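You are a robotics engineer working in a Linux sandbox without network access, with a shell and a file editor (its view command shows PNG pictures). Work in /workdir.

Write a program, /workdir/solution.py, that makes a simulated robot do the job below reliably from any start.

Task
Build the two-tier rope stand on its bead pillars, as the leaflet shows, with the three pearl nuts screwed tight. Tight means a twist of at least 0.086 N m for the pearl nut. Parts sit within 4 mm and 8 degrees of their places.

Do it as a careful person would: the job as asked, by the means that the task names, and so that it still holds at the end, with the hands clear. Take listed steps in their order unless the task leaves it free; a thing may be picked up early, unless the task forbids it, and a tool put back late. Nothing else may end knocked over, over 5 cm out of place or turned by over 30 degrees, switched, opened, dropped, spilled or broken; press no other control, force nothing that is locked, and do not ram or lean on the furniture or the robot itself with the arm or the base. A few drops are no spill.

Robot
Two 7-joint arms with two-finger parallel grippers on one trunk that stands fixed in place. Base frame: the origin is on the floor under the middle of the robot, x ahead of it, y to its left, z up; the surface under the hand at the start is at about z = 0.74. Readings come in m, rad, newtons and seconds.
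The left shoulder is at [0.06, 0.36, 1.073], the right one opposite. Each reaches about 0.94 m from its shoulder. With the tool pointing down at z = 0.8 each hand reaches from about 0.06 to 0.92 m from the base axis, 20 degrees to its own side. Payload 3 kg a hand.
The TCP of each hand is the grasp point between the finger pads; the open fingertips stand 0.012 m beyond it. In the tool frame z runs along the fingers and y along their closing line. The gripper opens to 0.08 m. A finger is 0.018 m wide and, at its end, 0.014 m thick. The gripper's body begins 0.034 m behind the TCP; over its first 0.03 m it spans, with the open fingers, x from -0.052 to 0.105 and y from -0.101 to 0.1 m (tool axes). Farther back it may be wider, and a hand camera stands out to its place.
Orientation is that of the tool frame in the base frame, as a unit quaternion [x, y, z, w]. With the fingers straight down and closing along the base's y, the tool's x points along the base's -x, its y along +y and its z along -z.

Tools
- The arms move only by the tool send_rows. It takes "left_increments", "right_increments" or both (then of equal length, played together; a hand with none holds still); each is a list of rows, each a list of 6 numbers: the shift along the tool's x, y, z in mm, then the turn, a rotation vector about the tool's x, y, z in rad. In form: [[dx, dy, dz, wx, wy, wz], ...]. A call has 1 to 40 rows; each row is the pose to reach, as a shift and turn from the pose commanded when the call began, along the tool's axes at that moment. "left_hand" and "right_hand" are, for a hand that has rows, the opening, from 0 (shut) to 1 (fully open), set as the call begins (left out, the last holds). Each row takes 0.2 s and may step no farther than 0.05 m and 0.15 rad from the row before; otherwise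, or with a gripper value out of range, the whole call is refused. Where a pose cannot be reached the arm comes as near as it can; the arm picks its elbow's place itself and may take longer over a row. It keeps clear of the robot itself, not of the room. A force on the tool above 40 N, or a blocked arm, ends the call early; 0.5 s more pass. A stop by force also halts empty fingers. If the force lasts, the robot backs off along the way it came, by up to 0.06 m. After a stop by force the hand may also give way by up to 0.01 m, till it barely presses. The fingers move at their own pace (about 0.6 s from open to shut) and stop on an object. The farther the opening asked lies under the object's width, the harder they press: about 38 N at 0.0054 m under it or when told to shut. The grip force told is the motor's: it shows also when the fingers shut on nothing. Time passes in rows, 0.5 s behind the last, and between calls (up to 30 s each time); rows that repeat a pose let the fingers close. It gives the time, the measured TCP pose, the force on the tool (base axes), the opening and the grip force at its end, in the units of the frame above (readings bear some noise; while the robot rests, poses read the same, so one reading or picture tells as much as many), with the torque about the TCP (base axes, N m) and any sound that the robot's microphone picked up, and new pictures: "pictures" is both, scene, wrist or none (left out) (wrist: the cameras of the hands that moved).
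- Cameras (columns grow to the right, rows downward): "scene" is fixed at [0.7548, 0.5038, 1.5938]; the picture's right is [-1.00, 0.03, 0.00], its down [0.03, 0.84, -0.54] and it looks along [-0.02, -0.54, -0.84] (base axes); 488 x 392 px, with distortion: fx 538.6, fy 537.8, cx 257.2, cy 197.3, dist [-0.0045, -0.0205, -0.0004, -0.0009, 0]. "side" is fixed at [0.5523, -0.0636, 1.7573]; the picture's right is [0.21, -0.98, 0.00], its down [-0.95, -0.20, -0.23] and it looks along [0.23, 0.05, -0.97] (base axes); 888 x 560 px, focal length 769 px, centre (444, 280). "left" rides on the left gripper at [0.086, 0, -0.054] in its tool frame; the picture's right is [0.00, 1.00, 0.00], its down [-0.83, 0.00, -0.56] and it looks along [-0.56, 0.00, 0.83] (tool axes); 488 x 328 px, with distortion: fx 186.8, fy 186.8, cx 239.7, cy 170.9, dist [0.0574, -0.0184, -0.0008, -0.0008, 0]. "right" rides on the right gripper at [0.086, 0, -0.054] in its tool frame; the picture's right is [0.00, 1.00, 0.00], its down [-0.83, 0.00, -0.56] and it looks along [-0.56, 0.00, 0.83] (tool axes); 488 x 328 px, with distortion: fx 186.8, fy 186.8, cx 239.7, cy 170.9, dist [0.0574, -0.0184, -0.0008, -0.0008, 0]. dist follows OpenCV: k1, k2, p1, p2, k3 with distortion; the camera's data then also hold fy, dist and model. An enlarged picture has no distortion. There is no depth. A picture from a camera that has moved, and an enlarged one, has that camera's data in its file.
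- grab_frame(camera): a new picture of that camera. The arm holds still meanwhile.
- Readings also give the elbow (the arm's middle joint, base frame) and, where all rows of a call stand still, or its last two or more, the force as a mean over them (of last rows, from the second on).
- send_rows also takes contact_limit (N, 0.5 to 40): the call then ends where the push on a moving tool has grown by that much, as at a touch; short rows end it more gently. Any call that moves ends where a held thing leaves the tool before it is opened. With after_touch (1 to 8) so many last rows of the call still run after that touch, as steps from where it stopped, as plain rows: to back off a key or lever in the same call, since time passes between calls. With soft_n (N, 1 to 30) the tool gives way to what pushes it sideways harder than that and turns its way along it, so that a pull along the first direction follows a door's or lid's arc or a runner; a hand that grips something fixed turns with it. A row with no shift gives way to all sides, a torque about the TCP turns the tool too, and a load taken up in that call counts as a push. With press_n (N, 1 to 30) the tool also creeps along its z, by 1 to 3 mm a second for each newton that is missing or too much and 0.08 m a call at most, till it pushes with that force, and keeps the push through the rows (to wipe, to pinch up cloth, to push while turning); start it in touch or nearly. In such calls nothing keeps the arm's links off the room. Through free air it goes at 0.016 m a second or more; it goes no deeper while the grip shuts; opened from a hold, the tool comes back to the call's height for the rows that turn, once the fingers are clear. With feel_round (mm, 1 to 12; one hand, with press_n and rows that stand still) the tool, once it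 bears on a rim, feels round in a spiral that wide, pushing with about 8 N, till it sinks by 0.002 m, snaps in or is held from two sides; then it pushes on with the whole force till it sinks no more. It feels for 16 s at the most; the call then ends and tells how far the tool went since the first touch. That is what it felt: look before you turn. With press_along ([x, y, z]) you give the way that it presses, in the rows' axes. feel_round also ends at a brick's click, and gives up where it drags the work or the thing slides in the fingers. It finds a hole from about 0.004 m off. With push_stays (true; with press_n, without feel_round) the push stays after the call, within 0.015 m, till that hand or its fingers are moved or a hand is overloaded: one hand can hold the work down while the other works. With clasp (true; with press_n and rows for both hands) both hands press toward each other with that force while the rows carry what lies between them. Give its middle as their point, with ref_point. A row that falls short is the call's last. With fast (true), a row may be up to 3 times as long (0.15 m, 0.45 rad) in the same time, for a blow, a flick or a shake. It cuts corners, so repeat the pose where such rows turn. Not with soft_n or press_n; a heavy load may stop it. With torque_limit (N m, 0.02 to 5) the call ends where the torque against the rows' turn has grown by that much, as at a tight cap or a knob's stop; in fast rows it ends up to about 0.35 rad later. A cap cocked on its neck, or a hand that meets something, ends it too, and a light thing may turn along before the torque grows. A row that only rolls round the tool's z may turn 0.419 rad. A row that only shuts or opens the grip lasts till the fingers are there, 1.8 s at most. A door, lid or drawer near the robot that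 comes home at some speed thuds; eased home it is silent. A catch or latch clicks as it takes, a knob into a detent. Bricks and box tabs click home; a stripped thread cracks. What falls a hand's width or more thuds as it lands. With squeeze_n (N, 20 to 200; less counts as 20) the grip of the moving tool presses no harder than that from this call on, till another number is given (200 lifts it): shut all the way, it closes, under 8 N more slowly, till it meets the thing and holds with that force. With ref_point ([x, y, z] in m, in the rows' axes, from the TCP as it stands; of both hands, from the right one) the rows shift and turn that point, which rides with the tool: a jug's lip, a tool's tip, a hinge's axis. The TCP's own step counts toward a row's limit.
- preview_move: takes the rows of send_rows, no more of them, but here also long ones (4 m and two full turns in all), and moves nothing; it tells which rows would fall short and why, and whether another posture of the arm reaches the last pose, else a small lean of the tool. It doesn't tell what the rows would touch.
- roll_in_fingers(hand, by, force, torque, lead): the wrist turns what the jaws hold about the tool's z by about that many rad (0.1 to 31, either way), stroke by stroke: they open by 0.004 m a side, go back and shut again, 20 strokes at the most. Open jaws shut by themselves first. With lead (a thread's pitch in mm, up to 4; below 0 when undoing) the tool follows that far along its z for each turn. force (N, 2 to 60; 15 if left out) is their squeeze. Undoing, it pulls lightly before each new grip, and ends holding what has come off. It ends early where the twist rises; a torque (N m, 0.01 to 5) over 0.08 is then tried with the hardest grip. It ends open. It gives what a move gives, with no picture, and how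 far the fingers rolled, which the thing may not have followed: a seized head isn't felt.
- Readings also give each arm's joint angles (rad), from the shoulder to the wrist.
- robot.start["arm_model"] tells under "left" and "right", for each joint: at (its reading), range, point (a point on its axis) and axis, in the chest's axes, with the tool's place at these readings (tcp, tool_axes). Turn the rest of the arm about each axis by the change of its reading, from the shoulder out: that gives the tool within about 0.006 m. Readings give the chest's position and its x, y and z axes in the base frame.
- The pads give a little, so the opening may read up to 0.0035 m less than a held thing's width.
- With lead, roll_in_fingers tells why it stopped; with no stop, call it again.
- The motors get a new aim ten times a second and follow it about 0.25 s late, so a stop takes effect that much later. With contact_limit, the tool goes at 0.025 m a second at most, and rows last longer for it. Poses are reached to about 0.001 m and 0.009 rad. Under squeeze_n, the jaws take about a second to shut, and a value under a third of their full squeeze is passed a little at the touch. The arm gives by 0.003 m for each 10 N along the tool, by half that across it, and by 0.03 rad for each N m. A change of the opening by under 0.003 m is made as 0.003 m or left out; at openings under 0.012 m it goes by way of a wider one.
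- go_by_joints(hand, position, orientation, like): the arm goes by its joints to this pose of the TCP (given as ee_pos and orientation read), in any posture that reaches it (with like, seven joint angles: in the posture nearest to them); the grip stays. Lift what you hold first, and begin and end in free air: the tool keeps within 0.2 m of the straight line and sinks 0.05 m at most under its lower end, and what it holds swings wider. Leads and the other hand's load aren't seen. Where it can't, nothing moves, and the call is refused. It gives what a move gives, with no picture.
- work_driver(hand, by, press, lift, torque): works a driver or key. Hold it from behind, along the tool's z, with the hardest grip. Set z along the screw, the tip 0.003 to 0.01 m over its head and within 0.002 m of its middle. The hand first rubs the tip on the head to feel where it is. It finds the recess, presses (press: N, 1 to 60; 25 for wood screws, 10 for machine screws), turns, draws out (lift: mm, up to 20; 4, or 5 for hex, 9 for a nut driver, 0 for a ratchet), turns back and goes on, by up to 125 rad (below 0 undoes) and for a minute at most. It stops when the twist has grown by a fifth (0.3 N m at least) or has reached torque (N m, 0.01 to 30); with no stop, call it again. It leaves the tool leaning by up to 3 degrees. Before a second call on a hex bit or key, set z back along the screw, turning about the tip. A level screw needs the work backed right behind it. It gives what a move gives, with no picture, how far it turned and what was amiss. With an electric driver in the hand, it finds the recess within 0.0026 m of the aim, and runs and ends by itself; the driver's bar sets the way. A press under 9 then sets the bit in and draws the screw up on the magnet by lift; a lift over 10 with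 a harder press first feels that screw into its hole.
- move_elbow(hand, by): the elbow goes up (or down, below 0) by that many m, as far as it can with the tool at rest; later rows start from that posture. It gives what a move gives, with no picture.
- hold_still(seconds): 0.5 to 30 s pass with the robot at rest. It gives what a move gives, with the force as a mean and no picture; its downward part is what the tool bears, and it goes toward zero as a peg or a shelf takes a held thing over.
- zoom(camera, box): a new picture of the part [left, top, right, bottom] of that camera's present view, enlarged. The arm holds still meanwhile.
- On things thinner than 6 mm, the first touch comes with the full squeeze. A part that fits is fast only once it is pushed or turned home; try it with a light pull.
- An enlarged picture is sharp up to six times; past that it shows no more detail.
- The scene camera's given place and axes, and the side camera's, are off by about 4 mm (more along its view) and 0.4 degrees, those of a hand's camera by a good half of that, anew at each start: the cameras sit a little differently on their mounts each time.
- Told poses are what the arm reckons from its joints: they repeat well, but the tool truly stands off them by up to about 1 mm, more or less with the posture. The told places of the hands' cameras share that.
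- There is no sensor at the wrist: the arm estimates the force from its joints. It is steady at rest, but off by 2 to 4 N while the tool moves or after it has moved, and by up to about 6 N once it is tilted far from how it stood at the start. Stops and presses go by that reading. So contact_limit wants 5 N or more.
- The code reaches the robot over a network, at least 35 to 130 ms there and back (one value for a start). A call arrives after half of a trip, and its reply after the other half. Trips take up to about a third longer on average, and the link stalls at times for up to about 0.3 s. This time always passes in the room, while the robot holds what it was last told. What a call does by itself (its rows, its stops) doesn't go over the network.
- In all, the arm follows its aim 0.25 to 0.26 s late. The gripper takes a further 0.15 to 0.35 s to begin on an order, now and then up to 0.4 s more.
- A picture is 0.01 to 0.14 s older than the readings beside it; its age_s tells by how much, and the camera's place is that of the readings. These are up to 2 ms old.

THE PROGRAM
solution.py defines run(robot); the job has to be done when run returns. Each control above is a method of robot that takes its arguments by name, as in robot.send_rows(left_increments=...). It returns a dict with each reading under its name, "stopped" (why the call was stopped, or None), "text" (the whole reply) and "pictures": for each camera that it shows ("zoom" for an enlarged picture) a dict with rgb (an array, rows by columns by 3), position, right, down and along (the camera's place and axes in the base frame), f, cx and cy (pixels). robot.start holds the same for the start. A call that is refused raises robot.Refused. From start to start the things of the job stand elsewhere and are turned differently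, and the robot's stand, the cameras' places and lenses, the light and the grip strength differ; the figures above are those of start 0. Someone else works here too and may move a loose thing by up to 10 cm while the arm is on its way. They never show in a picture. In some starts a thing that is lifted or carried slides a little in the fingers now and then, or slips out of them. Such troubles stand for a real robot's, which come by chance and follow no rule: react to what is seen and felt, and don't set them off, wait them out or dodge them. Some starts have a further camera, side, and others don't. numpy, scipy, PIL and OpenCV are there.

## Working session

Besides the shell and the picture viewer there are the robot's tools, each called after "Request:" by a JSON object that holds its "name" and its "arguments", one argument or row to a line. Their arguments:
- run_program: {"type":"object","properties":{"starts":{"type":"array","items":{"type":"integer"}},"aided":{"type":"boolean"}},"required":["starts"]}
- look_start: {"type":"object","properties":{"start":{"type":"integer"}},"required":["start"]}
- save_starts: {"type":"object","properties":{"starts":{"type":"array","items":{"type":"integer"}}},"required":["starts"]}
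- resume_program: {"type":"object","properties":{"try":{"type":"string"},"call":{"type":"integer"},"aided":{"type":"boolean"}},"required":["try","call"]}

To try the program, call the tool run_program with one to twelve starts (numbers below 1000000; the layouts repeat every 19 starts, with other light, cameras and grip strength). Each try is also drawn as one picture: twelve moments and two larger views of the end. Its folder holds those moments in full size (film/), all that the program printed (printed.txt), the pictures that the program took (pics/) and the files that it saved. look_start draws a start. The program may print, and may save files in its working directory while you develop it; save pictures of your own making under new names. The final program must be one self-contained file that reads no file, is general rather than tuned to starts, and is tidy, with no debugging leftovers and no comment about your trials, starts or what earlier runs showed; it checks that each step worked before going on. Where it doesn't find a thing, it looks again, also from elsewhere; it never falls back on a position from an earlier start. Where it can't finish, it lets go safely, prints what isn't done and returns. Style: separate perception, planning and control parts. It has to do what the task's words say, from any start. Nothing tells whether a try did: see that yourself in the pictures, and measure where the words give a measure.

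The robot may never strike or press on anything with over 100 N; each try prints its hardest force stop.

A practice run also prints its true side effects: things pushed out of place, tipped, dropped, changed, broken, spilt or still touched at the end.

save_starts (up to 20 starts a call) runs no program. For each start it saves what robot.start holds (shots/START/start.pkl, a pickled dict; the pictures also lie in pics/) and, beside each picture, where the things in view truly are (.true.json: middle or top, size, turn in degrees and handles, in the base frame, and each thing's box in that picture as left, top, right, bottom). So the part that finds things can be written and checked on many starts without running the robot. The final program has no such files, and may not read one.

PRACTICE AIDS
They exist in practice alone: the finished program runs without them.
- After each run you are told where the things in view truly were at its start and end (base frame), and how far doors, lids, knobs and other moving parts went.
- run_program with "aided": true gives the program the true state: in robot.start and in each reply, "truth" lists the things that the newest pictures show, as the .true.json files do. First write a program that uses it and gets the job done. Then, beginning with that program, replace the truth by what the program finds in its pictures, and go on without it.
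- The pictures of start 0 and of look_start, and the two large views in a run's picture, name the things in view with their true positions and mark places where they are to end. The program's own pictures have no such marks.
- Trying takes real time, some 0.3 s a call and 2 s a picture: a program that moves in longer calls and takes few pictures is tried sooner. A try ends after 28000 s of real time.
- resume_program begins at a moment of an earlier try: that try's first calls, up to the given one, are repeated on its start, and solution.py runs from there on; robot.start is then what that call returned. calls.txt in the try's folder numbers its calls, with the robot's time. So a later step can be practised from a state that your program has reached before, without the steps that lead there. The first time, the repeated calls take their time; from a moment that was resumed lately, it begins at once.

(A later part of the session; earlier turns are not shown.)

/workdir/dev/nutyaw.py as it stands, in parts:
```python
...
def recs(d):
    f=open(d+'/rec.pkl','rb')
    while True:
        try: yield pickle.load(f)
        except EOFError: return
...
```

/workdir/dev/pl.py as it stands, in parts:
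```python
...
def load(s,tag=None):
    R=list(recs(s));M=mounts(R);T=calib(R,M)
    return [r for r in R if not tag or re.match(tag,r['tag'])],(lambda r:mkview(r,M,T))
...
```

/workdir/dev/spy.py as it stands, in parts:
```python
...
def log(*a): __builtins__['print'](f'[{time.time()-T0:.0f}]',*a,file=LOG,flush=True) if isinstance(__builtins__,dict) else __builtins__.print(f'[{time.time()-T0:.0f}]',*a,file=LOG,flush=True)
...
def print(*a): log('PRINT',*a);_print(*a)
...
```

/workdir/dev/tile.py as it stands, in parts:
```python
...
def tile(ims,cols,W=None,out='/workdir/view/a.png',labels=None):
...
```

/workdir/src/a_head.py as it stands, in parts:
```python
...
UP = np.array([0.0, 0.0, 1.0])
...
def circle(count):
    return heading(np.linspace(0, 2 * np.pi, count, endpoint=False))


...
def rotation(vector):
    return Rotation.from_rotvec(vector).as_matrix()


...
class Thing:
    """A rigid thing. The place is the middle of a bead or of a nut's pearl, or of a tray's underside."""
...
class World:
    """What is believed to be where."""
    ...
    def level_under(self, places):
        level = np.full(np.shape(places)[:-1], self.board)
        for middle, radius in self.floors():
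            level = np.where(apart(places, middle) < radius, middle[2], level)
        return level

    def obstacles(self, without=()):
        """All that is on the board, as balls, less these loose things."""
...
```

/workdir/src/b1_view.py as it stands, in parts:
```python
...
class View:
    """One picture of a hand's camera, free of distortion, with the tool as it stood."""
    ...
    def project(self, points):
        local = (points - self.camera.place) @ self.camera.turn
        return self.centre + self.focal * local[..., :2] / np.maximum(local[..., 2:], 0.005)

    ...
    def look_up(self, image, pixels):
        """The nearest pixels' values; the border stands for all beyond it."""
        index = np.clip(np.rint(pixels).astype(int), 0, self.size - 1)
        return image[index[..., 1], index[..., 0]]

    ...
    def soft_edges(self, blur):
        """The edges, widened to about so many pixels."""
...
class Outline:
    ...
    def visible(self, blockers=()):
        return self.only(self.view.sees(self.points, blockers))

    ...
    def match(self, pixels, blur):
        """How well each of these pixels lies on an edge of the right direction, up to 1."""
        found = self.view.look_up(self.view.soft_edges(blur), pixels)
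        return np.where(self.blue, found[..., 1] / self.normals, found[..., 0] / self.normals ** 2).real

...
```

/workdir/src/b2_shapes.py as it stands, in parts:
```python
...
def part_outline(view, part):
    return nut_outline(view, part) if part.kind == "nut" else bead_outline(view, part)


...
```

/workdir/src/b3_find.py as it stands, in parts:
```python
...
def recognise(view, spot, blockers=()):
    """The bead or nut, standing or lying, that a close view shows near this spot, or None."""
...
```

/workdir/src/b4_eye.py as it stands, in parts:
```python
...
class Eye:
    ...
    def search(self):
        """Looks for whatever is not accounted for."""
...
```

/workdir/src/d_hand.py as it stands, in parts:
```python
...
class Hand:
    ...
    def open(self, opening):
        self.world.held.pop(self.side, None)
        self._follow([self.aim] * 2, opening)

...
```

```bash
cd /workdir && cat dev/nutyaw.py dev/tile.py; python3 dev/nutyaw.py runs/024_start117 | cut -c1-200 | tail -40
```

```text
import sys,pickle,numpy as np,re
def recs(d):
    f=open(d+'/rec.pkl','rb')
    while True:
        try: yield pickle.load(f)
        except EOFError: return
if __name__=='__main__':
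  for d in sys.argv[1:]:
    print(d);hist={}
    for r in recs(d):
        T=r['truth'] or []
        st=[t for t in T if t['name']=='small rope tray' and t['centre'][2]>0.84]
        if not st: continue
        for t in T:
            if t['name']=='pearl nut' and t['centre'][2]>0.85:
                v=np.array(t['centre'][:2])-st[0]['centre'][:2];rod=int(round(np.arctan2(v[1],v[0])/(2*np.pi/3)))%3
                e=(round(t['centre'][2]*1000),int((t['yaw']-st[0]['yaw']+180)%360-180))
                h=hist.setdefault(rod,[])
                if not h or abs(h[-1][1]-e[1])>1 or h[-1][0]!=e[0]: h.append(e)
    for k in sorted(hist): print('  ',k,' '.join(f'{z}:{y}' for z,y in hist[k]))
import sys,cv2,numpy as np
def tile(ims,cols,W=None,out='/workdir/view/a.png',labels=None):
    ims=[cv2.imread(i) if isinstance(i,str) else i for i in ims]
    W=W or min(900,1800//cols)
    ims=[cv2.resize(i,(W,int(i.shape[0]*W/i.shape[1])),interpolation=cv2.INTER_CUBIC if W>i.shape[1] else cv2.INTER_AREA) for i in ims]
    H=max(i.shape[0] for i in ims)
    ims=[np.pad(i,((0,H-i.shape[0]),(0,0),(0,0))) for i in ims]
    if labels:
        for i,l in zip(ims,labels): cv2.putText(i,str(l),(4,16),0,0.5,(0,0,255),1)
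    while len(ims)%cols: ims.append(np.zeros_like(ims[0]))
    cv2.imwrite(out,np.vstack([np.hstack(ims[k:k+cols]) for k in range(0,len(ims),cols)]))
if __name__=='__main__':
    tile(sys.argv[3:],int(sys.argv[1]),int(sys.argv[2]))
runs/024_start117
   0 888:0 867:-28 866:56 865:141 864:-134 863:-49 863:36 862:121 861:-154 861:-13 861:-11
   1 888:0 867:-28 866:57 865:141 864:-134 863:-47 863:36 862:121 861:-154 861:-19 861:-21
   2 889:118 867:90 866:175 865:-100 864:-14 863:71 863:156 862:-119 861:-34 861:105
```

```bash
cd /workdir/runs && grep -n "above 40\|force on the tool\b.*40\|blocked\|overload" 024_start117/log.txt | cut -c1-420; awk 'f||/tighten_nut/{f=1;print}' 024_start117/log.txt | sed -e 's/q \[[^]]*\]//' -e "s/'press_n': 10.0, 'push_stays': 1.0/P/" | cut -c1-150 | awk '/slide_stand/{exit}{print}' | grep -v fit_stand | head -90
```

```text
600:[2022]    660 846.1 r [0.6589, -0.0607, 0.8738] w 0.0244 23.1 f [-2.8, -3.7, -0.5] tz -0.08 q [0.6, 0.6, -0.1, 1.7, 0.1, 0.8, 0.5] {'press_n': 10.0, 'push_stays': 1.0} stops so far: 1, the hardest at 40 N|stopped in row 7 (right hand): the force on the tool passed its limit at 40 N (the readings are from after the stop); the commanded pose is now the measured one
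[2052] > 665 tighten_nut 0
[2054]    666 854.3 r [0.7249, -0.0235, 0.9163] w 0.0345 0.0 f [-0.4, -1.7, 0.0] tz 0.06  {'right_hand': 0.425} stops so far: 1, the hardest at 40 N
[2056]     ~ 669 fit_part nut [ 0.7244 -0.0337  0.8657] tilt 0 share 0.77 ERR [ 0.4 -0.7 -0.3] tilt 0/0
[2058]    670 857.4 r [0.7248, -0.0332, 0.8745] w 0.0345 0.1 f [0.9, -1.6, 0.2] tz -0.02  {} stops so far: 1, the hardest at 40 N
[2062]    671 858.8 r [0.725, -0.0333, 0.8745] w 0.0241 23.1 f [1.0, -2.0, -0.1] tz -0.01  {'squeeze_n': 40.0, 'right_hand': 0.0} stops so far: 1, the
[2067]    672 859.9 r [0.7251, -0.0332, 0.8745] w 0.0241 23.4 f [-4.3, -4.4, 11.5] tz -0.02  {P} stops so far: 1, the hardest at 40 N
[2072]    673 861.1 r [0.7253, -0.0333, 0.8742] w 0.0241 23.3 f [-1.1, -2.9, 8.3] tz 0.18  {P} stops so far: 1, the hardest at 40 N
[2077]    674 862.3 r [0.7255, -0.0333, 0.874] w 0.0241 22.9 f [0.7, -4.2, 9.0] tz 0.24  {P} stops so far: 1, the hardest at 40 N
[2083]    675 863.4 r [0.7256, -0.0333, 0.8737] w 0.0241 22.7 f [1.0, -4.4, 9.1] tz 0.18  {P} stops so far: 1, the hardest at 40 N
[2089]    676 864.4 r [0.7256, -0.0333, 0.8738] w 0.0241 23.2 f [1.7, -3.7, 5.9] tz 0.12  {} stops so far: 1, the hardest at 40 N
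[2095]    677 866.2 r [0.7256, -0.0333, 0.8737] w 0.0339 0.0 f [0.4, -1.8, 0.1] tz -0.01  {'right_hand': 0.425} stops so far: 1, the hardest at 40 N
[2095]    678 867.1 r [0.7251, -0.0333, 0.9104] w 0.0339 0.0 f [-0.7, -1.3, -1.1] tz -0.13  {} stops so far: 1, the hardest at 40 N
[2095] > 678 tighten_nut 1
[2098]    679 871.5 r [0.6623, 0.0102, 0.9155] w 0.0339 0.1 f [1.3, -1.0, -1.1] tz -0.1  {'right_hand': 0.425} stops so far: 1, the hardest at 40 N
[2100]     ~ 682 fit_part nut [0.6634 0.0139 0.8658] tilt 0 share 0.84 ERR [-0.6  0.9 -0.2] tilt 0/0
[2101]    683 874.6 r [0.6632, 0.0142, 0.8744] w 0.0339 0.1 f [-0.1, -0.5, 0.4] tz 0.08  {} stops so far: 1, the hardest at 40 N
[2105]    684 875.8 r [0.6632, 0.0143, 0.8746] w 0.0241 23.0 f [-0.6, -0.9, 0.1] tz 0.21  {'squeeze_n': 40.0, 'right_hand': 0.0} stops so far: 1, the 
[2111]    685 877.0 r [0.6632, 0.0143, 0.8746] w 0.0241 23.2 f [-4.6, -3.8, 10.9] tz 0.21  {P} stops so far: 1, the hardest at 40 N
[2116]    686 878.1 r [0.6634, 0.0144, 0.8743] w 0.0241 23.1 f [-3.2, -3.0, 7.9] tz 0.25  {P} stops so far: 1, the hardest at 40 N
[2123]    687 879.3 r [0.6635, 0.0145, 0.874] w 0.0241 23.1 f [-1.5, -2.3, 9.2] tz 0.14  {P} stops so far: 1, the hardest at 40 N
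[2129]    688 880.5 r [0.6636, 0.0145, 0.8737] w 0.0244 23.1 f [-2.6, -2.7, 11.0] tz 0.18  {P} stops so far: 1, the hardest at 40 N
[2134]    689 881.6 r [0.6637, 0.0144, 0.8734] w 0.0244 23.1 f [-1.9, -3.0, 9.0] tz 0.38  {P} stops so far: 1, the hardest at 40 N
[2140]    690 882.8 r [0.6639, 0.0144, 0.8731] w 0.0244 23.5 f [-1.3, -2.5, 9.2] tz 0.28  {P} stops so far: 1, the hardest at 40 N
[2145]    691 884.0 r [0.6639, 0.0145, 0.8728] w 0.0244 23.2 f [-0.2, -1.8, 9.0] tz 0.27  {P} stops so far: 1, the hardest at 40 N
[2151]    692 885.1 r [0.664, 0.0144, 0.8726] w 0.0244 22.9 f [-2.2, -2.1, 11.0] tz 0.12  {P} stops so far: 1, the hardest at 40 N
[2156]    693 886.3 r [0.6643, 0.0144, 0.8724] w 0.0244 22.9 f [-3.3, -2.4, 10.9] tz 0.08  {P} stops so far: 1, the hardest at 40 N
[2160]    694 887.3 r [0.6643, 0.0144, 0.8725] w 0.0244 23.2 f [-1.4, -0.9, 5.6] tz 0.05  {} stops so far: 1, the hardest at 40 N
[2166]    695 889.1 r [0.6643, 0.0143, 0.8725] w 0.0342 0.1 f [-0.6, -1.3, -0.5] tz -0.03  {'right_hand': 0.425} stops so far: 1, the hardest at 40 N
[2167]    696 890.0 r [0.6632, 0.0137, 0.9087] w 0.0342 0.1 f [-0.7, -1.7, -1.7] tz -0.09  {} stops so far: 1, the hardest at 40 N
[2167] PRINT Setback: the nut is not tight yet.
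[2167] > 696 get_clear
[2168]    697 891.4 r [0.6638, 0.014, 0.9083] w 0.0464 0.1 f [-0.8, -1.6, -1.3] tz 0.11  {'right_hand': 0.578} stops so far: 1, the hardest at 40 N
[2169]    698 892.4 r [0.6633, 0.0144, 0.9353] w 0.0464 0.1 f [0.5, -1.2, 0.1] tz -0.22  {} stops so far: 1, the hardest at 40 N
[2169] > 698 survey
[2169] > 698 screw_nut 1
[2172]    699 896.7 r [0.6636, 0.0141, 0.9162] w 0.0342 0.0 f [1.0, -2.0, -0.5] tz 0.03  {'right_hand': 0.425} stops so far: 1, the hardest at 40 N
[2175]     ~ 702 fit_part nut [0.6635 0.0132 0.8656] tilt 0 share 0.9 ERR [-0.5 -0.8 -0.4] tilt 0/0
[2176]    703 899.8 r [0.6632, 0.0135, 0.875] w 0.0342 0.1 f [0.7, -1.4, -1.1] tz 0.01  {} stops so far: 1, the hardest at 40 N
[2181]    704 901.2 r [0.6633, 0.0131, 0.8746] w 0.0241 22.7 f [1.3, -1.7, -1.1] tz 0.01  {'squeeze_n': 25.0, 'right_hand': 0.0} stops so far: 1, the 
[2181] > 704 nip_up right 1
[2186]    705 902.4 r [0.6633, 0.0132, 0.8746] w 0.0241 23.1 f [-3.3, -4.8, 11.4] tz -0.01  {P} stops so far: 1, the hardest at 40 N
[2193]    706 904.3 r [0.6647, 0.0138, 0.8721] w 0.0244 22.8 f [0.4, -2.2, 8.7] tz 0.16  {P} stops so far: 1, the hardest at 40 N
[2197]    707 905.3 r [0.6647, 0.0138, 0.8721] w 0.0244 23.1 f [0.7, -1.2, 3.8] tz 0.13  {} stops so far: 1, the hardest at 40 N
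[2202]    708 907.1 r [0.6647, 0.0138, 0.8721] w 0.0345 0.1 f [-0.2, -1.5, -0.9] tz 0.07  {'right_hand': 0.425} stops so far: 1, the hardest at 40 N
[2202]    709 907.8 r [0.6626, 0.0135, 0.8814] w 0.0345 0.0 f [0.2, -2.1, -1.7] tz 0.12  {} stops so far: 1, the hardest at 40 N
[2203]    710 908.8 r [0.6637, 0.014, 0.9112] w 0.0345 0.1 f [0.5, -1.7, -1.8] tz -0.01  {} stops so far: 1, the hardest at 40 N
[2203] > 710 tighten_nut 1
[2205]    711 911.2 r [0.6639, 0.0133, 0.9157] w 0.0345 0.1 f [0.8, -0.9, -0.6] tz 0.04  {'right_hand': 0.425} stops so far: 1, the hardest at 40 N
[2207]     ~ 714 fit_part nut [0.6641 0.0145 0.8657] tilt 0 share 0.83 ERR [ 0.1  0.5 -0.3] tilt 0/0
[2209]    715 914.4 r [0.6646, 0.0144, 0.8746] w 0.0345 0.1 f [-0.8, -0.8, -0.3] tz 0.05  {} stops so far: 1, the hardest at 40 N
[2213]    716 915.8 r [0.6644, 0.0145, 0.8745] w 0.0241 23.7 f [-1.5, -0.8, -0.4] tz 0.09  {'squeeze_n': 40.0, 'right_hand': 0.0} stops so far: 1, the
[2218]    717 916.9 r [0.6645, 0.0146, 0.8745] w 0.0241 22.9 f [-5.6, -3.8, 12.1] tz 0.07  {P} stops so far: 1, the hardest at 40 N
[2224]    718 918.1 r [0.6647, 0.0146, 0.8742] w 0.0241 22.9 f [-5.1, -4.0, 10.3] tz 0.28  {P} stops so far: 1, the hardest at 40 N
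[2229]    719 919.2 r [0.6649, 0.0149, 0.874] w 0.0241 22.8 f [-4.4, -3.3, 8.5] tz 0.45  {P} stops so far: 1, the hardest at 40 N
[2233]    720 920.4 r [0.665, 0.0148, 0.8737] w 0.0244 23.1 f [-2.3, -2.2, 9.2] tz 0.17  {P} stops so far: 1, the hardest at 40 N
[2237]    721 921.4 r [0.665, 0.0148, 0.8737] w 0.0241 22.7 f [-0.6, -0.5, 3.7] tz 0.19  {} stops so far: 1, the hardest at 40 N
[2242]    722 923.1 r [0.665, 0.0148, 0.8737] w 0.0342 0.0 f [-0.7, -1.1, -0.5] tz 0.08  {'right_hand': 0.425} stops so far: 1, the hardest at 40 N
[2242]    723 924.1 r [0.6646, 0.0146, 0.9102] w 0.0342 0.1 f [-0.2, -0.5, -1.8] tz -0.08  {} stops so far: 1, the hardest at 40 N
[2242] > 723 tighten_nut 2
[2244]    724 926.3 r [0.6553, -0.0617, 0.9171] w 0.0342 0.1 f [0.2, -1.1, -0.2] tz -0.09  {'right_hand': 0.425} stops so far: 1, the hardest at 40 N
[2247]     ~ 727 fit_part nut [ 0.6548 -0.0603  0.8652] tilt 0 share 0.7 ERR [ 0.8  0.7 -0.8] tilt 0/0
[2248]    728 929.4 r [0.6546, -0.0606, 0.8757] w 0.0342 0.0 f [-0.9, -1.2, -0.5] tz 0.03  {} stops so far: 1, the hardest at 40 N
[2252]    729 930.7 r [0.6546, -0.0607, 0.8754] w 0.0241 23.3 f [-1.0, -1.3, -0.8] tz -0.03  {'squeeze_n': 40.0, 'right_hand': 0.0} stops so far: 1, t
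[2256]    730 931.9 r [0.6547, -0.0607, 0.8754] w 0.0241 22.8 f [-5.1, -3.6, 10.2] tz -0.02  {P} stops so far: 1, the hardest at 40 N
[2260]    731 933.1 r [0.6551, -0.0606, 0.8751] w 0.0244 23.3 f [-4.7, -3.8, 9.7] tz 0.15  {P} stops so far: 1, the hardest at 40 N
[2264]    732 934.2 r [0.6554, -0.0603, 0.8748] w 0.0244 22.5 f [-4.5, -4.1, 9.7] tz 0.21  {P} stops so far: 1, the hardest at 40 N
[2270]    733 935.4 r [0.6556, -0.0601, 0.8742] w 0.0244 23.0 f [-1.6, -2.4, 8.5] tz 0.27  {P} stops so far: 1, the hardest at 40 N
[2274]    734 936.4 r [0.6556, -0.0601, 0.8743] w 0.0244 23.2 f [0.0, -1.4, 3.4] tz 0.22  {} stops so far: 1, the hardest at 40 N
[2279]    735 938.1 r [0.6555, -0.0601, 0.8742] w 0.0342 0.0 f [-0.7, -1.4, -1.2] tz 0.12  {'right_hand': 0.425} stops so far: 1, the hardest at 40 N
[2280]    736 939.1 r [0.6555, -0.0611, 0.9106] w 0.0342 0.0 f [-0.5, -0.8, -2.5] tz 0.05  {} stops so far: 1, the hardest at 40 N
```

```bash
cd /workdir/runs && sed -n 590,604p 024_start117/log.txt | sed -e "s/'press_n': 10.0, 'push_stays': 1.0/P/" | cut -c1-200; for d in 020_* 024_*; do echo $d $(grep "'squeeze_n': 60" $d/log.txt | head -1 | awk '{for(i=1;i<=NF;i++) if($i=="w") print $(i+2)}'); done | paste -sd' ' | fold -w 200; cd ..; python3 dev/nutyaw.py runs/024_* | awk '/runs/{printf "\n%s",$1;next}{printf "  | %s %s %s %s",$2,$3,$(NF-1),$NF}'
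```

```text
[1958]    649 831.2 r [0.6582, -0.0605, 0.8873] w 0.0342 0.1 f [0.8, -1.4, -0.9] tz -0.08 q [-0.0, 0.7, 0.6, 1.7, -0.4, 0.9, -3.0] {} 
[1961]     ~ 652 fit_part nut [ 0.658  -0.0609  0.8666] tilt 0 share 0.85 ERR [-1.   0.1  0.6] tilt 0/0
[1962]    653 833.6 r [0.6581, -0.0605, 0.875] w 0.0342 0.1 f [0.1, -2.0, -0.2] tz 0.08 q [-0.0, 0.7, 0.6, 1.7, -0.5, 0.9, -3.0] {} 
[1966]    654 835.0 r [0.6584, -0.0607, 0.8749] w 0.0241 22.7 f [0.3, -2.5, 0.0] tz 0.03 q [-0.0, 0.7, 0.6, 1.7, -0.5, 0.9, -3.0] {'squeeze_n': 25.0, 'right_hand': 0.0} 
[1966] > 654 nip_up right 2
[1973]    655 836.3 r [0.6584, -0.0607, 0.8749] w 0.0241 22.4 f [-0.1, -2.6, 8.5] tz 0.02 q [-0.0, 0.7, 0.6, 1.7, -0.5, 0.9, -3.0] {P} 
[1983]    656 838.4 r [0.6585, -0.0605, 0.8747] w 0.0241 22.8 f [-0.3, -1.2, 8.8] tz 0.11 q [0.1, 0.6, 0.4, 1.7, -0.3, 0.8, -2.2] {P} 
[1993]    657 840.4 r [0.6585, -0.0603, 0.8743] w 0.0241 22.9 f [-1.6, -2.7, 10.5] tz -0.18 q [0.2, 0.6, 0.3, 1.7, -0.2, 0.8, -1.5] {P} 
[2002]    658 842.4 r [0.6587, -0.0603, 0.874] w 0.0241 23.4 f [-2.3, -3.2, 8.7] tz 0.12 q [0.3, 0.6, 0.1, 1.7, -0.1, 0.8, -0.8] {P} 
[2012]    659 844.3 r [0.6589, -0.0604, 0.8738] w 0.0241 23.4 f [-0.8, -2.3, 8.3] tz 0.17 q [0.5, 0.6, -0.0, 1.7, 0.0, 0.8, -0.0] {P} 
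[2022]    660 846.1 r [0.6589, -0.0607, 0.8738] w 0.0244 23.1 f [-2.8, -3.7, -0.5] tz -0.08 q [0.6, 0.6, -0.1, 1.7, 0.1, 0.8, 0.5] {P} stops so far: 1, the hardest at 40 N|stopped in row 7 (right hand
[2032]    661 848.1 r [0.66, -0.0604, 0.8719] w 0.0244 23.1 f [0.4, -2.8, 6.3] tz 0.28 q [0.7, 0.6, -0.2, 1.7, 0.2, 0.8, 1.2] {P} stops so far: 1, the hardest at 40 N
[2037]    662 849.1 r [0.66, -0.0604, 0.8719] w 0.0244 23.3 f [1.4, -0.4, 1.7] tz 0.23 q [0.7, 0.6, -0.2, 1.7, 0.2, 0.8, 1.2] {} stops so far: 1, the hardest at 40 N
[2046]    663 850.4 r [0.6598, -0.0609, 0.8711] w 0.0342 0.0 f [2.4, 0.1, 1.2] tz 0.04 q [0.7, 0.6, -0.2, 1.7, 0.2, 0.8, 1.2] {'right_hand': 0.425} stops so far: 1, the hardest at 40 N
[2050]    664 851.2 r [0.6589, -0.0609, 0.8811] w 0.0345 0.0 f [0.1, -0.9, -1.1] tz -0.16 q [0.7, 0.6, -0.2, 1.7, 0.2, 0.8, 1.2] {} stops so far: 1, the hardest at 40 N
020_start101 39.2 020_start102 41.2 020_start103 39.0 020_start104 26.2 020_start105 25.0 020_start106 27.7 020_start107 32.1 020_start108 020_start109 27.1 020_start110 34.9 020_start111 37.9 020_sta
rt112 27.5 024_start108 38.8 024_start110 35.0 024_start113 22.7 024_start114 23.2 024_start115 26.4 024_start116 45.0 024_start117 23.3 024_start118 24.7 024_start119 25.0 024_start120 38.1 024_start
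121 21.0 024_start122 32.8

runs/024_start108  | 889:-1 867:-31 861:-156 861:-28  | 888:1 867:-29 861:-20 861:-24  | 889:2 867:-27 861:-19 861:-22
runs/024_start110  | 889:-2 867:-31 861:-13 861:-20  | 890:-1 867:-30 861:-17 861:-20  | 888:-3 867:-31 861:-23 861:-25
runs/024_start113  | 888:-2 867:-31 861:-157 861:-26  | 890:2 867:-28 861:-155 861:-20  | 888:-1 867:-30 861:-152 861:-25
runs/024_start114  | 889:-2 867:-31 861:-29 861:-31  | 889:0 867:-30 861:-24 861:-26  | 888:2 867:-26 861:-151 861:-46
runs/024_start115  | 889:-2 867:-31 861:-159 861:-29  | 888:-1 867:-30 861:-156 861:-27  | 888:-3 867:-32 861:-156 861:-30
runs/024_start116  | 888:-1 867:-30 861:-158 861:-37  | 890:0 867:-29 861:-22 861:-24  | 889:-4 867:-31 861:-154 861:-26
runs/024_start117  | 888:0 867:-28 861:-13 861:-11  | 888:0 867:-28 861:-19 861:-21  | 889:118 867:90 861:-34 861:105
runs/024_start118  | 888:0 867:-30 861:-157 861:-21  | 889:0 867:-29 861:-155 861:-21  | 888:-1 867:-30 861:-155 861:-24
runs/024_start119  | 888:-1 867:-30 861:-157 861:-16  | 889:0 867:-28 861:-155 861:-23  | 888:-2 867:-31 861:-153 861:-25
runs/024_start120  | 888:0 867:-29 861:-156 861:-35  | 888:2 867:-28 861:-22 861:-24  | 888:2 867:-27 861:-151 861:-24
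runs/024_start121  | 888:-1 867:-29 861:-156 861:-15  | 890:1 867:-29 861:-155 861:-20  | 889:-3 867:-31 861:-154 861:-25
runs/024_start122  | 888:-2 867:-31 861:-157 861:-22  | 890:0 867:-30 861:-22 861:-24  | 888:-1 867:-30 861:-23 861:-25
```

```bash
cd /workdir/runs && grep -n -B7 -A6 "fell short" 024_start114/log.txt | sed -e "s/'press_n': 10.0, 'push_stays': 1.0/P/" | cut -c1-330; grep -n -B5 "no room" 024_start114/log.txt | cut -c1-200
```

```text
539-[2043]    595 776.6 r [0.7256, -0.0267, 0.8728] w 0.0241 23.2 f [1.2, 1.5, 0.7] tz 0.25 q [0.2, 0.9, 0.4, 1.3, -0.4, 1.0, -3.0] {'squeeze_n': 25.0, 'right_hand': 0.0} 
540-[2043] > 595 nip_up right 0
541-[2049]    596 777.8 r [0.7257, -0.0266, 0.8727] w 0.0241 22.7 f [-5.8, -1.8, 10.5] tz 0.26 q [0.2, 0.9, 0.4, 1.3, -0.4, 1.0, -3.0] {P} 
542-[2059]    597 780.0 r [0.7278, -0.0268, 0.8711] w 0.0243 22.8 f [2.5, 0.7, 7.8] tz 0.36 q [0.3, 0.9, 0.3, 1.3, -0.3, 1.0, -2.3] {P} 
543-[2063]    598 781.1 r [0.7277, -0.0268, 0.8711] w 0.0243 22.9 f [3.6, 1.3, 3.1] tz 0.31 q [0.3, 0.9, 0.3, 1.3, -0.3, 1.0, -2.3] {} 
544-[2068]    599 783.5 r [0.7277, -0.0268, 0.87] w 0.0343 0.1 f [-1.0, 0.5, -0.1] tz 0.19 q [0.3, 0.9, 0.3, 1.3, -0.2, 1.0, -2.3] {'right_hand': 0.425} 
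545-[2068]    600 784.4 r [0.7259, -0.027, 0.8778] w 0.0343 0.1 f [-1.1, 0.8, -1.6] tz 0.15 q [0.3, 0.9, 0.3, 1.3, -0.3, 1.0, -2.3] {} 
546:[2068] PRINT Setback: the right hand did not get there: it fell short.
547-[2068] > 600 get_clear
548-[2069]    601 785.8 r [0.726, -0.027, 0.8778] w 0.0464 0.0 f [-1.2, 0.9, -1.5] tz 0.15 q [0.3, 0.9, 0.3, 1.3, -0.3, 1.0, -2.3] {'right_hand': 0.579} 
549-[2070]    602 787.6 r [0.7259, -0.0265, 0.9354] w 0.0464 0.1 f [-0.5, 0.2, -2.1] tz -0.12 q [0.3, 0.8, 0.3, 1.3, -0.2, 1.1, -2.3] {} 
550-[2070] > 602 survey
551-[2070] > 602 tighten_nut 0
552-[2074]    603 793.0 r [0.7251, -0.0269, 0.917] w 0.0343 0.0 f [0.1, 1.8, -0.2] tz 0.15 q [0.6, 0.8, -0.1, 1.3, 0.1, 1.1, 0.2] {'right_hand': 0.425} 
175-[428] > 190 put_on 1
176-[428] > 190 pick_up left blue [0.8645 0.1795 0.7629] tilt 0 [   0.8631    0.1786    0.768  -150.      -18.        0.    ]
177-[436]    191 216.4 l [0.8492, 0.1711, 0.8156] w 0.0442 0.0 f [-0.7, -3.1, 1.4] tz 0.07 q [0.1, 1.1, 0.3, 1.1, -0.6, 0.8, -2.0] {'left_hand': 0.55} 
178-[440]     ~ 194 fit_part blue [0.865  0.1797 0.7627] tilt 0 share 0.89 ERR [-0.  -0.3  0.7] tilt 0/0
179-[441]     ~ 195 recognise [0.8067 0.1382 0.7646] blue [0.8053 0.1367 0.7624] tilt 0 ERR [ 0.3 -0.3  0.4] tilt 0/0
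180:[441] PRINT Setback: there is no room to take the blue bead this way.
```

```bash
cd /workdir && grep -h "recognise" runs/02[04]_*/log.txt | awk '/None None/{n++;next}{t++; match($0,/ERR \[[^]]*\]/); s=substr($0,RSTART+5,RLENGTH-6); split(s,a," "); if (a[1]^2+a[2]^2+a[3]^2>64) print} END{print n" none",t" found"}' | cut -c1-170; python3 - <<'E'
import sys;sys.path.insert(0,'dev')
from nutyaw import recs
from tile import tile
import cv2
ims=[cv2.imdecode(r['png'],1)[...,::-1].copy() for r in recs('runs/024_start116') if 364<=r['n']<=366]
tile(ims,3,600)
E
```

```text
[51]     ~ 39 recognise [0.7113 0.1718 0.7644] nut [0.7095 0.1351 0.7832] tilt 112 ERR [ 33.3 341.4  18.1] tilt 112/0
[19]     ~ 21 recognise [ 0.8467 -0.0802  0.7647] nut [ 0.8464 -0.0825  0.7653] tilt 91 ERR [164.9 121.   -1.6] tilt 91/0
[22]     ~ 21 recognise [ 0.846  -0.0776  0.7643] nut [ 0.8467 -0.0835  0.7642] tilt 90 ERR [165.3 119.9  -2.8] tilt 90/0
[21]     ~ 21 recognise [ 0.8453 -0.0791  0.7642] nut [ 0.8411 -0.0786  0.7716] tilt 94 ERR [159.4 125.1   4.9] tilt 94/0
[86]     ~ 56 recognise [0.9127 0.2583 0.7647] pearl [0.9187 0.262  0.7654] tilt 74 ERR [50.7 26.   3.4] tilt 74/0
[377]     ~ 221 recognise [0.7982 0.0782 0.7647] nut [0.7964 0.0825 0.7699] tilt 61 ERR [113.7 290.4   0.4] tilt 61/0
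[19]     ~ 21 recognise [ 0.8391 -0.0681  0.7743] nut [ 0.8374 -0.0729  0.7758] tilt 91 ERR [156.  130.7   8.9] tilt 91/0
[2023]     ~ 624 recognise [ 0.7611 -0.1243  0.7738] pearl [ 0.7575 -0.125   0.7748] tilt 89 ERR [-15.5 -31.  -23.2] tilt 89/0
[1160]     ~ 366 recognise [ 0.7575 -0.0444  0.7741] nut [ 0.749  -0.0487  0.7765] tilt 96 ERR [ 87.1 -58.6 -84. ] tilt 96/0
[2310]     ~ 674 recognise [ 0.7605 -0.1252  0.7745] pearl [ 0.759  -0.125   0.7677] tilt 89 ERR [-14.  -32.  -30.3] tilt 89/0
[2004]     ~ 599 recognise [ 0.7409 -0.1713  0.7648] nut [ 0.7437 -0.1671  0.759 ] tilt 63 ERR [  30.4 -134.2 -104.3] tilt 63/0
[26]     ~ 21 recognise [ 0.8261 -0.0778  0.7742] pearl [ 0.8214 -0.0725  0.7786] tilt 89 ERR [  40.4 -173.5   16.6] tilt 89/0
[2161]     ~ 625 recognise [ 0.7522 -0.1362  0.7738] pearl [ 0.7501 -0.1365  0.7709] tilt 87 ERR [-13.9 -33.5 -27.1] tilt 87/0
[2185]     ~ 634 recognise [ 0.7599 -0.1295  0.774 ] pearl [ 0.762  -0.1297  0.7645] tilt 79 ERR [ -7.  -35.7 -33.5] tilt 79/0
[2135]     ~ 625 recognise [ 0.76   -0.1231  0.7736] pearl [ 0.7597 -0.1233  0.7734] tilt 90 ERR [-14.3 -33.3 -24.6] tilt 90/0
[468]     ~ 213 recognise [0.7966 0.0925 0.7659] nut [0.7947 0.0962 0.7704] tilt 101 ERR [110.  301.1   4.4] tilt 101/0
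141 none 382 found
```

View /workdir/view/a.png

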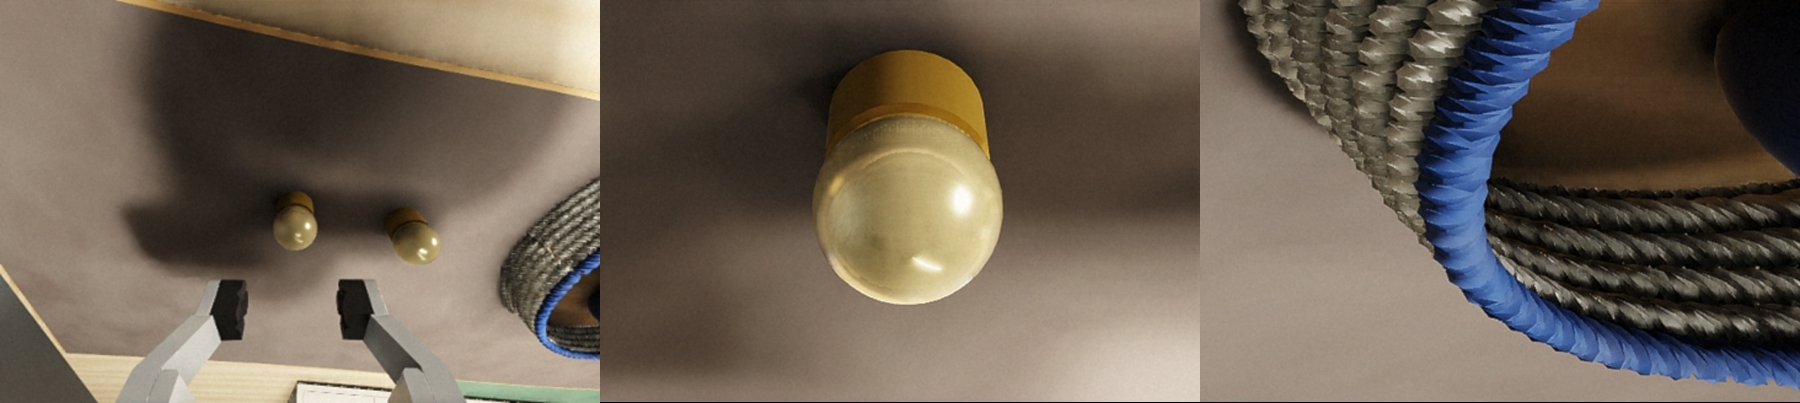

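```bash
cd /workdir && cat > dev/ph.py <<'E'
import sys,glob,re,pickle
sys.path.insert(0,'dev')
from nutyaw import recs
for f in ['src/a_head.py','src/b1_view.py','src/b2_shapes.py','src/b3_find.py']: exec(compile(open(f).read(),f,'exec'))
out=[]
for d in sorted(glob.glob('runs/02[04]_*')):
    ev={}
    for l in open(d+'/log.txt'):
        m=re.search(r'~ (\d+) recognise \[([^]]*)\] (.*)',l)
        if m:
            e=re.search(r'ERR \[([^]]*)\]',l)
            ev[int(m[1])]=(np.array(m[2].split(),float),None if not e else float(np.linalg.norm(np.array(e[1].split(),float))),m[3])
    for r in recs(d):
        if r['n'] in ev and (ev[r['n']][1] is None or ev[r['n']][1]>8 or r['n']>36 or r['n']%3==0): out.append((d,r,ev[r['n']]))
pickle.dump(out,open('/tmp/ph.pkl','wb'));print(len(out))
E
python3 dev/ph.py; cat > dev/ph2.py <<'E'
import sys,pickle
for f in ['src/a_head.py','src/b1_view.py','src/b2_shapes.py','src/b3_find.py']: exec(compile(open(f).read(),f,'exec'))
KIND={'pillar bead':'blue','pillar pearl':'pearl','pearl nut':'nut'}
def mk(r): return View(dict(r['pic'],rgb=cv2.imdecode(r['png'],1)),Thing('c',*r['camera']),Thing('t',*r['tool']),r['opening'])
res=[]
for d,r,(spot,e,txt) in pickle.load(open('/tmp/ph.pkl','rb')):
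    if e is None: 
        near=min([np.linalg.norm(np.array(t['centre'])-spot) for t in r['truth'] if t['name'] in KIND] or [9])
        if near<0.02: print('MISSED',d,r['n'],spot,near)
        continue
    v=mk(r)
    m=re.match(r'(\w+) \[([^]]*)\]',txt) if (re:=__import__('re')) else 0
    p=recognise(v,spot)
    if p is None: print('none now',d,r['n'],e);continue
    o=part_outline(v,p).visible();sh=o.match(o.pixels,1.4).mean()
    g=np.mgrid[-1:1:15j,-1:1:15j,0:1].reshape(3,-1).T;g=g[np.linalg.norm(g,axis=1)<1]
    px=v.project(p.place+0.011*g@v.camera.turn.T)
    hue=v.look_up(v.hue,px);tone=v.look_up(v.tone,px).mean(1)
    rough=v.look_up(np.abs(v.soft_edges(1.4)[...,0]),px)
    res.append((e>8,sh,np.median(np.linalg.norm(hue-np.median(hue,0),axis=1)),np.median(rough),p.kind,round(np.degrees(p.tilt)),d,r['n']))
for lab in (0,1):
    R=[x for x in res if x[0]==lab];A=np.array([x[1:4] for x in R]);print(lab,len(R));print(np.percentile(A,[0,5,25,50,75,95,100],axis=0).T.round(3))
for x in sorted([x for x in res if not x[0]],key=lambda x:x[1])[:8]+[x for x in res if x[0]]: print([round(float(y),3) if not isinstance(y,str) else y for y in x])
E
python3 dev/ph2.py
```

```text
325
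none now runs/020_start103 21 204.53745378291967
none now runs/020_start106 21 204.22521881491522
none now runs/020_start110 21 202.68788814332248
none now runs/024_start108 21 203.70984266843857
none now runs/024_start115 624 41.70719362412196
none now runs/024_start116 366 134.44839158576795
MISSED runs/024_start118 192 [ 0.7403 -0.0108  0.7749] 0.016460255162056268
none now runs/024_start118 674 46.239485291252976
none now runs/024_start120 21 178.913303026913
none now runs/024_start120 625 45.27549005808772
none now runs/024_start120 634 49.454423462416386
none now runs/024_start121 625 43.80114153763575
none now runs/024_start122 213 320.5940891532469
0 168
[[0.583 0.685 0.765 0.83  0.861 0.897 0.917]
 [0.018 0.029 0.04  0.061 0.073 0.116 0.207]
 [0.115 0.148 0.235 0.336 0.429 0.532 0.654]]
1 4
[[0.469 0.471 0.476 0.501 0.58  0.713 0.747]
 [0.006 0.007 0.008 0.013 0.029 0.059 0.066]
 [0.207 0.225 0.298 0.329 0.331 0.332 0.332]]
[0.0, 0.583, 0.101, 0.275, 'blue', 0.0, 'runs/024_start115', 112.0]
[0.0, 0.642, 0.058, 0.247, 'pearl', 0.0, 'runs/020_start108', 38.0]
[0.0, 0.644, 0.093, 0.516, 'blue', 0.0, 'runs/020_start102', 40.0]
[0.0, 0.664, 0.059, 0.24, 'pearl', 0.0, 'runs/020_start103', 40.0]
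[0.0, 0.665, 0.061, 0.23, 'pearl', 0.0, 'runs/020_start102', 39.0]
[0.0, 0.671, 0.073, 0.535, 'blue', 0.0, 'runs/020_start105', 38.0]
[0.0, 0.671, 0.079, 0.507, 'blue', 0.0, 'runs/020_start111', 55.0]
[0.0, 0.684, 0.083, 0.421, 'blue', 0.0, 'runs/020_start103', 41.0]
[1.0, 0.747, 0.066, 0.332, 'pearl', 0.0, 'runs/020_start101', 39.0]
[1.0, 0.524, 0.006, 0.207, 'nut', 110.0, 'runs/020_start111', 56.0]
[1.0, 0.478, 0.017, 0.328, 'nut', 103.0, 'runs/020_start111', 221.0]
[1.0, 0.469, 0.009, 0.331, 'nut', 68.0, 'runs/024_start119', 599.0]
```

```bash
cd /workdir && cat > dev/ph3.py <<'E'
import sys,pickle,re
for f in ['src/a_head.py','src/b1_view.py','src/b2_shapes.py','src/b3_find.py']: exec(compile(open(f).read(),f,'exec'))
KIND={'pillar bead':'blue','pillar pearl':'pearl','pearl nut':'nut'}
def mk(r): return View(dict(r['pic'],rgb=cv2.imdecode(r['png'],1)),Thing('c',*r['camera']),Thing('t',*r['tool']),r['opening'])
def world(T,spot):
    W=World(0.749)
    for t in T:
        c=np.array(t['centre']);R=rotation(np.radians(t['yaw']+90)*UP)
        if t['name']=='large rope tray': W.stand=Thing('large',c-0.052*UP,R)
        elif t['name']=='small rope tray': W.loose.append(Thing('small',c-0.0113*UP,R))
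        elif t['name'] in KIND and np.linalg.norm(c-spot)>0.018: W.loose.append(Thing(KIND[t['name']],c+0.005*UP*(t['name']=='pearl nut')))
    return W
res=[]
for d,r,(spot,e,txt) in pickle.load(open('/tmp/ph.pkl','rb')):
    v=mk(r);W=world(r['truth'],spot);B=W.obstacles()
    p=recognise(v,spot,B)
    if p is None:
        if e is not None and e<8: print('lost',d,r['n'],e)
        continue
    e=min([np.linalg.norm(np.array(t['centre'])-p.place) for t in r['truth'] if t['name'] in KIND] or [9])
    full=part_outline(v,p);o=full.visible(B);sh=o.match(o.pixels,1.4).mean()
    res.append((e>0.01,sh,len(o.points)/len(full.points),1000*(p.ground-W.level_under(p.place)),p.kind,round(np.degrees(p.tilt)),d[5:],r['n']))
for lab in (0,1):
    R=[x for x in res if x[0]==lab];A=np.array([x[1:4] for x in R]);print(lab,len(R));print(np.percentile(A,[0,5,25,50,75,95,100],axis=0).T.round(3))
for x in sorted([x for x in res if not x[0]],key=lambda x:x[1]*x[2])[:10]+[x for x in res if x[0]]: print([round(float(y),2) if not isinstance(y,str) else y for y in x])
E
python3 dev/ph3.py
```

```text
Traceback (most recent call last):
  File "/workdir/dev/ph3.py", line 15, in <module>
    v=mk(r);W=world(r['truth'],spot);B=W.obstacles()
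              ~~~~~^^^^^^^^^^^^^^^^^
  File "/workdir/dev/ph3.py", line 8, in world
    c=np.array(t['centre']);R=rotation(np.radians(t['yaw']+90)*UP)
                                                  ~^^^^^^^
KeyError: 'yaw'
```

```bash
cd /workdir && sed -i "s/t\['yaw'\]+90/t.get('yaw',0)+90/" dev/ph3.py && python3 dev/ph3.py
```

```text
lost runs/020_start108 166 5.021951811795888
0 169
[[ 0.642  0.686  0.766  0.83   0.861  0.897  0.917]
 [ 0.317  0.887  1.     1.     1.     1.     1.   ]
 [-2.36  -2.047 -0.289  0.37   0.805  1.487  2.153]]
1 10
[[  0.453   0.457   0.466   0.474   0.484   0.51    0.517]
 [  0.625   0.626   0.645   0.751   0.972   1.      1.   ]
 [-89.828 -85.193 -11.06   -3.628   3.531   5.01    5.058]]
[0.0, 0.77, 0.32, 0.12, 'blue', 0.0, '020_start111', 49.0]
[0.0, 0.78, 0.5, 0.91, 'blue', 0.0, '024_start118', 192.0]
[0.0, 0.68, 0.61, 1.47, 'blue', 0.0, '020_start103', 41.0]
[0.0, 0.85, 0.53, -1.32, 'nut', 89.0, '024_start117', 469.0]
[0.0, 0.64, 0.72, 0.69, 'blue', 0.0, '020_start102', 40.0]
[0.0, 0.68, 0.73, 0.79, 'blue', 0.0, '020_start112', 53.0]
[0.0, 0.67, 0.78, 0.63, 'blue', 0.0, '020_start111', 55.0]
[0.0, 0.74, 0.75, 0.4, 'blue', 0.0, '020_start110', 58.0]
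[0.0, 0.66, 0.88, -0.22, 'blue', 0.0, '024_start115', 112.0]
[0.0, 0.64, 1.0, 0.74, 'pearl', 0.0, '020_start108', 38.0]
[1.0, 0.47, 0.69, -8.2, 'pearl', 90.0, '020_start104', 21.0]
[1.0, 0.47, 0.63, 4.19, 'nut', 109.0, '020_start109', 56.0]
[1.0, 0.5, 0.62, 0.94, 'pearl', 74.0, '020_start111', 56.0]
[1.0, 0.48, 1.0, 4.95, 'nut', 103.0, '020_start111', 221.0]
[1.0, 0.49, 0.7, -89.83, 'nut', 82.0, '020_start111', 488.0]
[1.0, 0.45, 0.89, -11.37, 'pearl', 89.0, '020_start112', 21.0]
[1.0, 0.52, 0.63, -79.53, 'nut', 91.0, '024_start116', 366.0]
[1.0, 0.46, 1.0, 5.06, 'pearl', 88.0, '024_start119', 21.0]
[1.0, 0.47, 1.0, 1.55, 'nut', 68.0, '024_start119', 599.0]
[1.0, 0.48, 0.81, -10.12, 'pearl', 78.0, '024_start120', 634.0]
```

```bash
cd /workdir && grep -n "recognise\|PRINT" runs/020_start108/log.txt | sed -n '20,32p' | cut -c1-170; cat > dev/ph4.py <<'E'
exec(open('dev/ph3.py').read().split('res=[]')[0])
sys.path.insert(0,'dev');from tile import tile
ims=[]
for d,r,(spot,e,txt) in pickle.load(open('/tmp/ph.pkl','rb')):
    if (d[5:],r['n']) in [('020_start108',166),('024_start118',192),('024_start117',469)]:
        v=mk(r);W=world(r['truth'],spot);print([(t['name'],t['centre'],t.get('tilt')) for t in r['truth'] if np.linalg.norm(np.array(t['centre'])-spot)<0.03],spot)
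        im=v.rgb[...,::-1].astype(np.uint8).copy()
        for B,c in (((),(0,255,0)),(W.obstacles(),(0,0,255))):
            p=recognise(v,spot,B)
            if p:
                o=part_outline(v,p).visible(B);print(p.kind,p.place,p.tilt,o.match(o.pixels,1.4).mean(),len(o.points))
                for x in o.pixels: cv2.circle(im,tuple(x.astype(int).tolist()),1,c,-1)
        ims.append(im)
tile(ims,3,600)
E
python3 dev/ph4.py
```

```text
155:[282]     ~ 166 recognise [0.7416 0.0196 0.7643] pearl [0.7279 0.0179 0.768 ] tilt 0 ERR [ 2.9  0.9 -4. ] tilt 0/0
157:[285] PRINT Setback: the pearl bead cannot be taken hold of.
161:[289] PRINT Setback: the pearl bead cannot be taken hold of.
165:[292] PRINT Setback: the pearl bead cannot be taken hold of.
169:[296] PRINT Setback: the pearl bead cannot be taken hold of.
173:[299] PRINT Setback: the pearl bead cannot be taken hold of.
177:[302] PRINT Setback: the pearl bead cannot be taken hold of.
181:[306] PRINT Setback: the pearl bead cannot be taken hold of.
185:[309] PRINT Setback: the pearl bead cannot be taken hold of.
190:[329] PRINT Not done: 4 bead(s) not threaded, 1 small tray not put on, 3 nut(s) not screwed tight.
[('pillar pearl', [0.725, 0.017, 0.772], 0)] [0.7416 0.0196 0.7643]
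pearl [0.72419517 0.01705342 0.77356129] 0.0 0.686945479919625 120
[('pearl nut', [0.609, -0.193, 0.762], 87)] [ 0.612  -0.1912  0.764 ]
nut [ 0.6137163  -0.19061082  0.76068031] 1.5514845541657498 0.8457359664985663 55
nut [ 0.6137163  -0.19061082  0.76068031] 1.5514845541657498 0.8457359664985663 55
[('pillar pearl', [0.74, -0.028, 0.798], 0), ('pillar bead', [0.74, -0.027, 0.772], 0)] [ 0.7403 -0.0108  0.7749]
blue [ 0.73984454 -0.02675734  0.77303136] 0.0 0.4620866815556977 120
blue [ 0.73984573 -0.02697106  0.77291365] 0.0 0.7799111219540021 60
```

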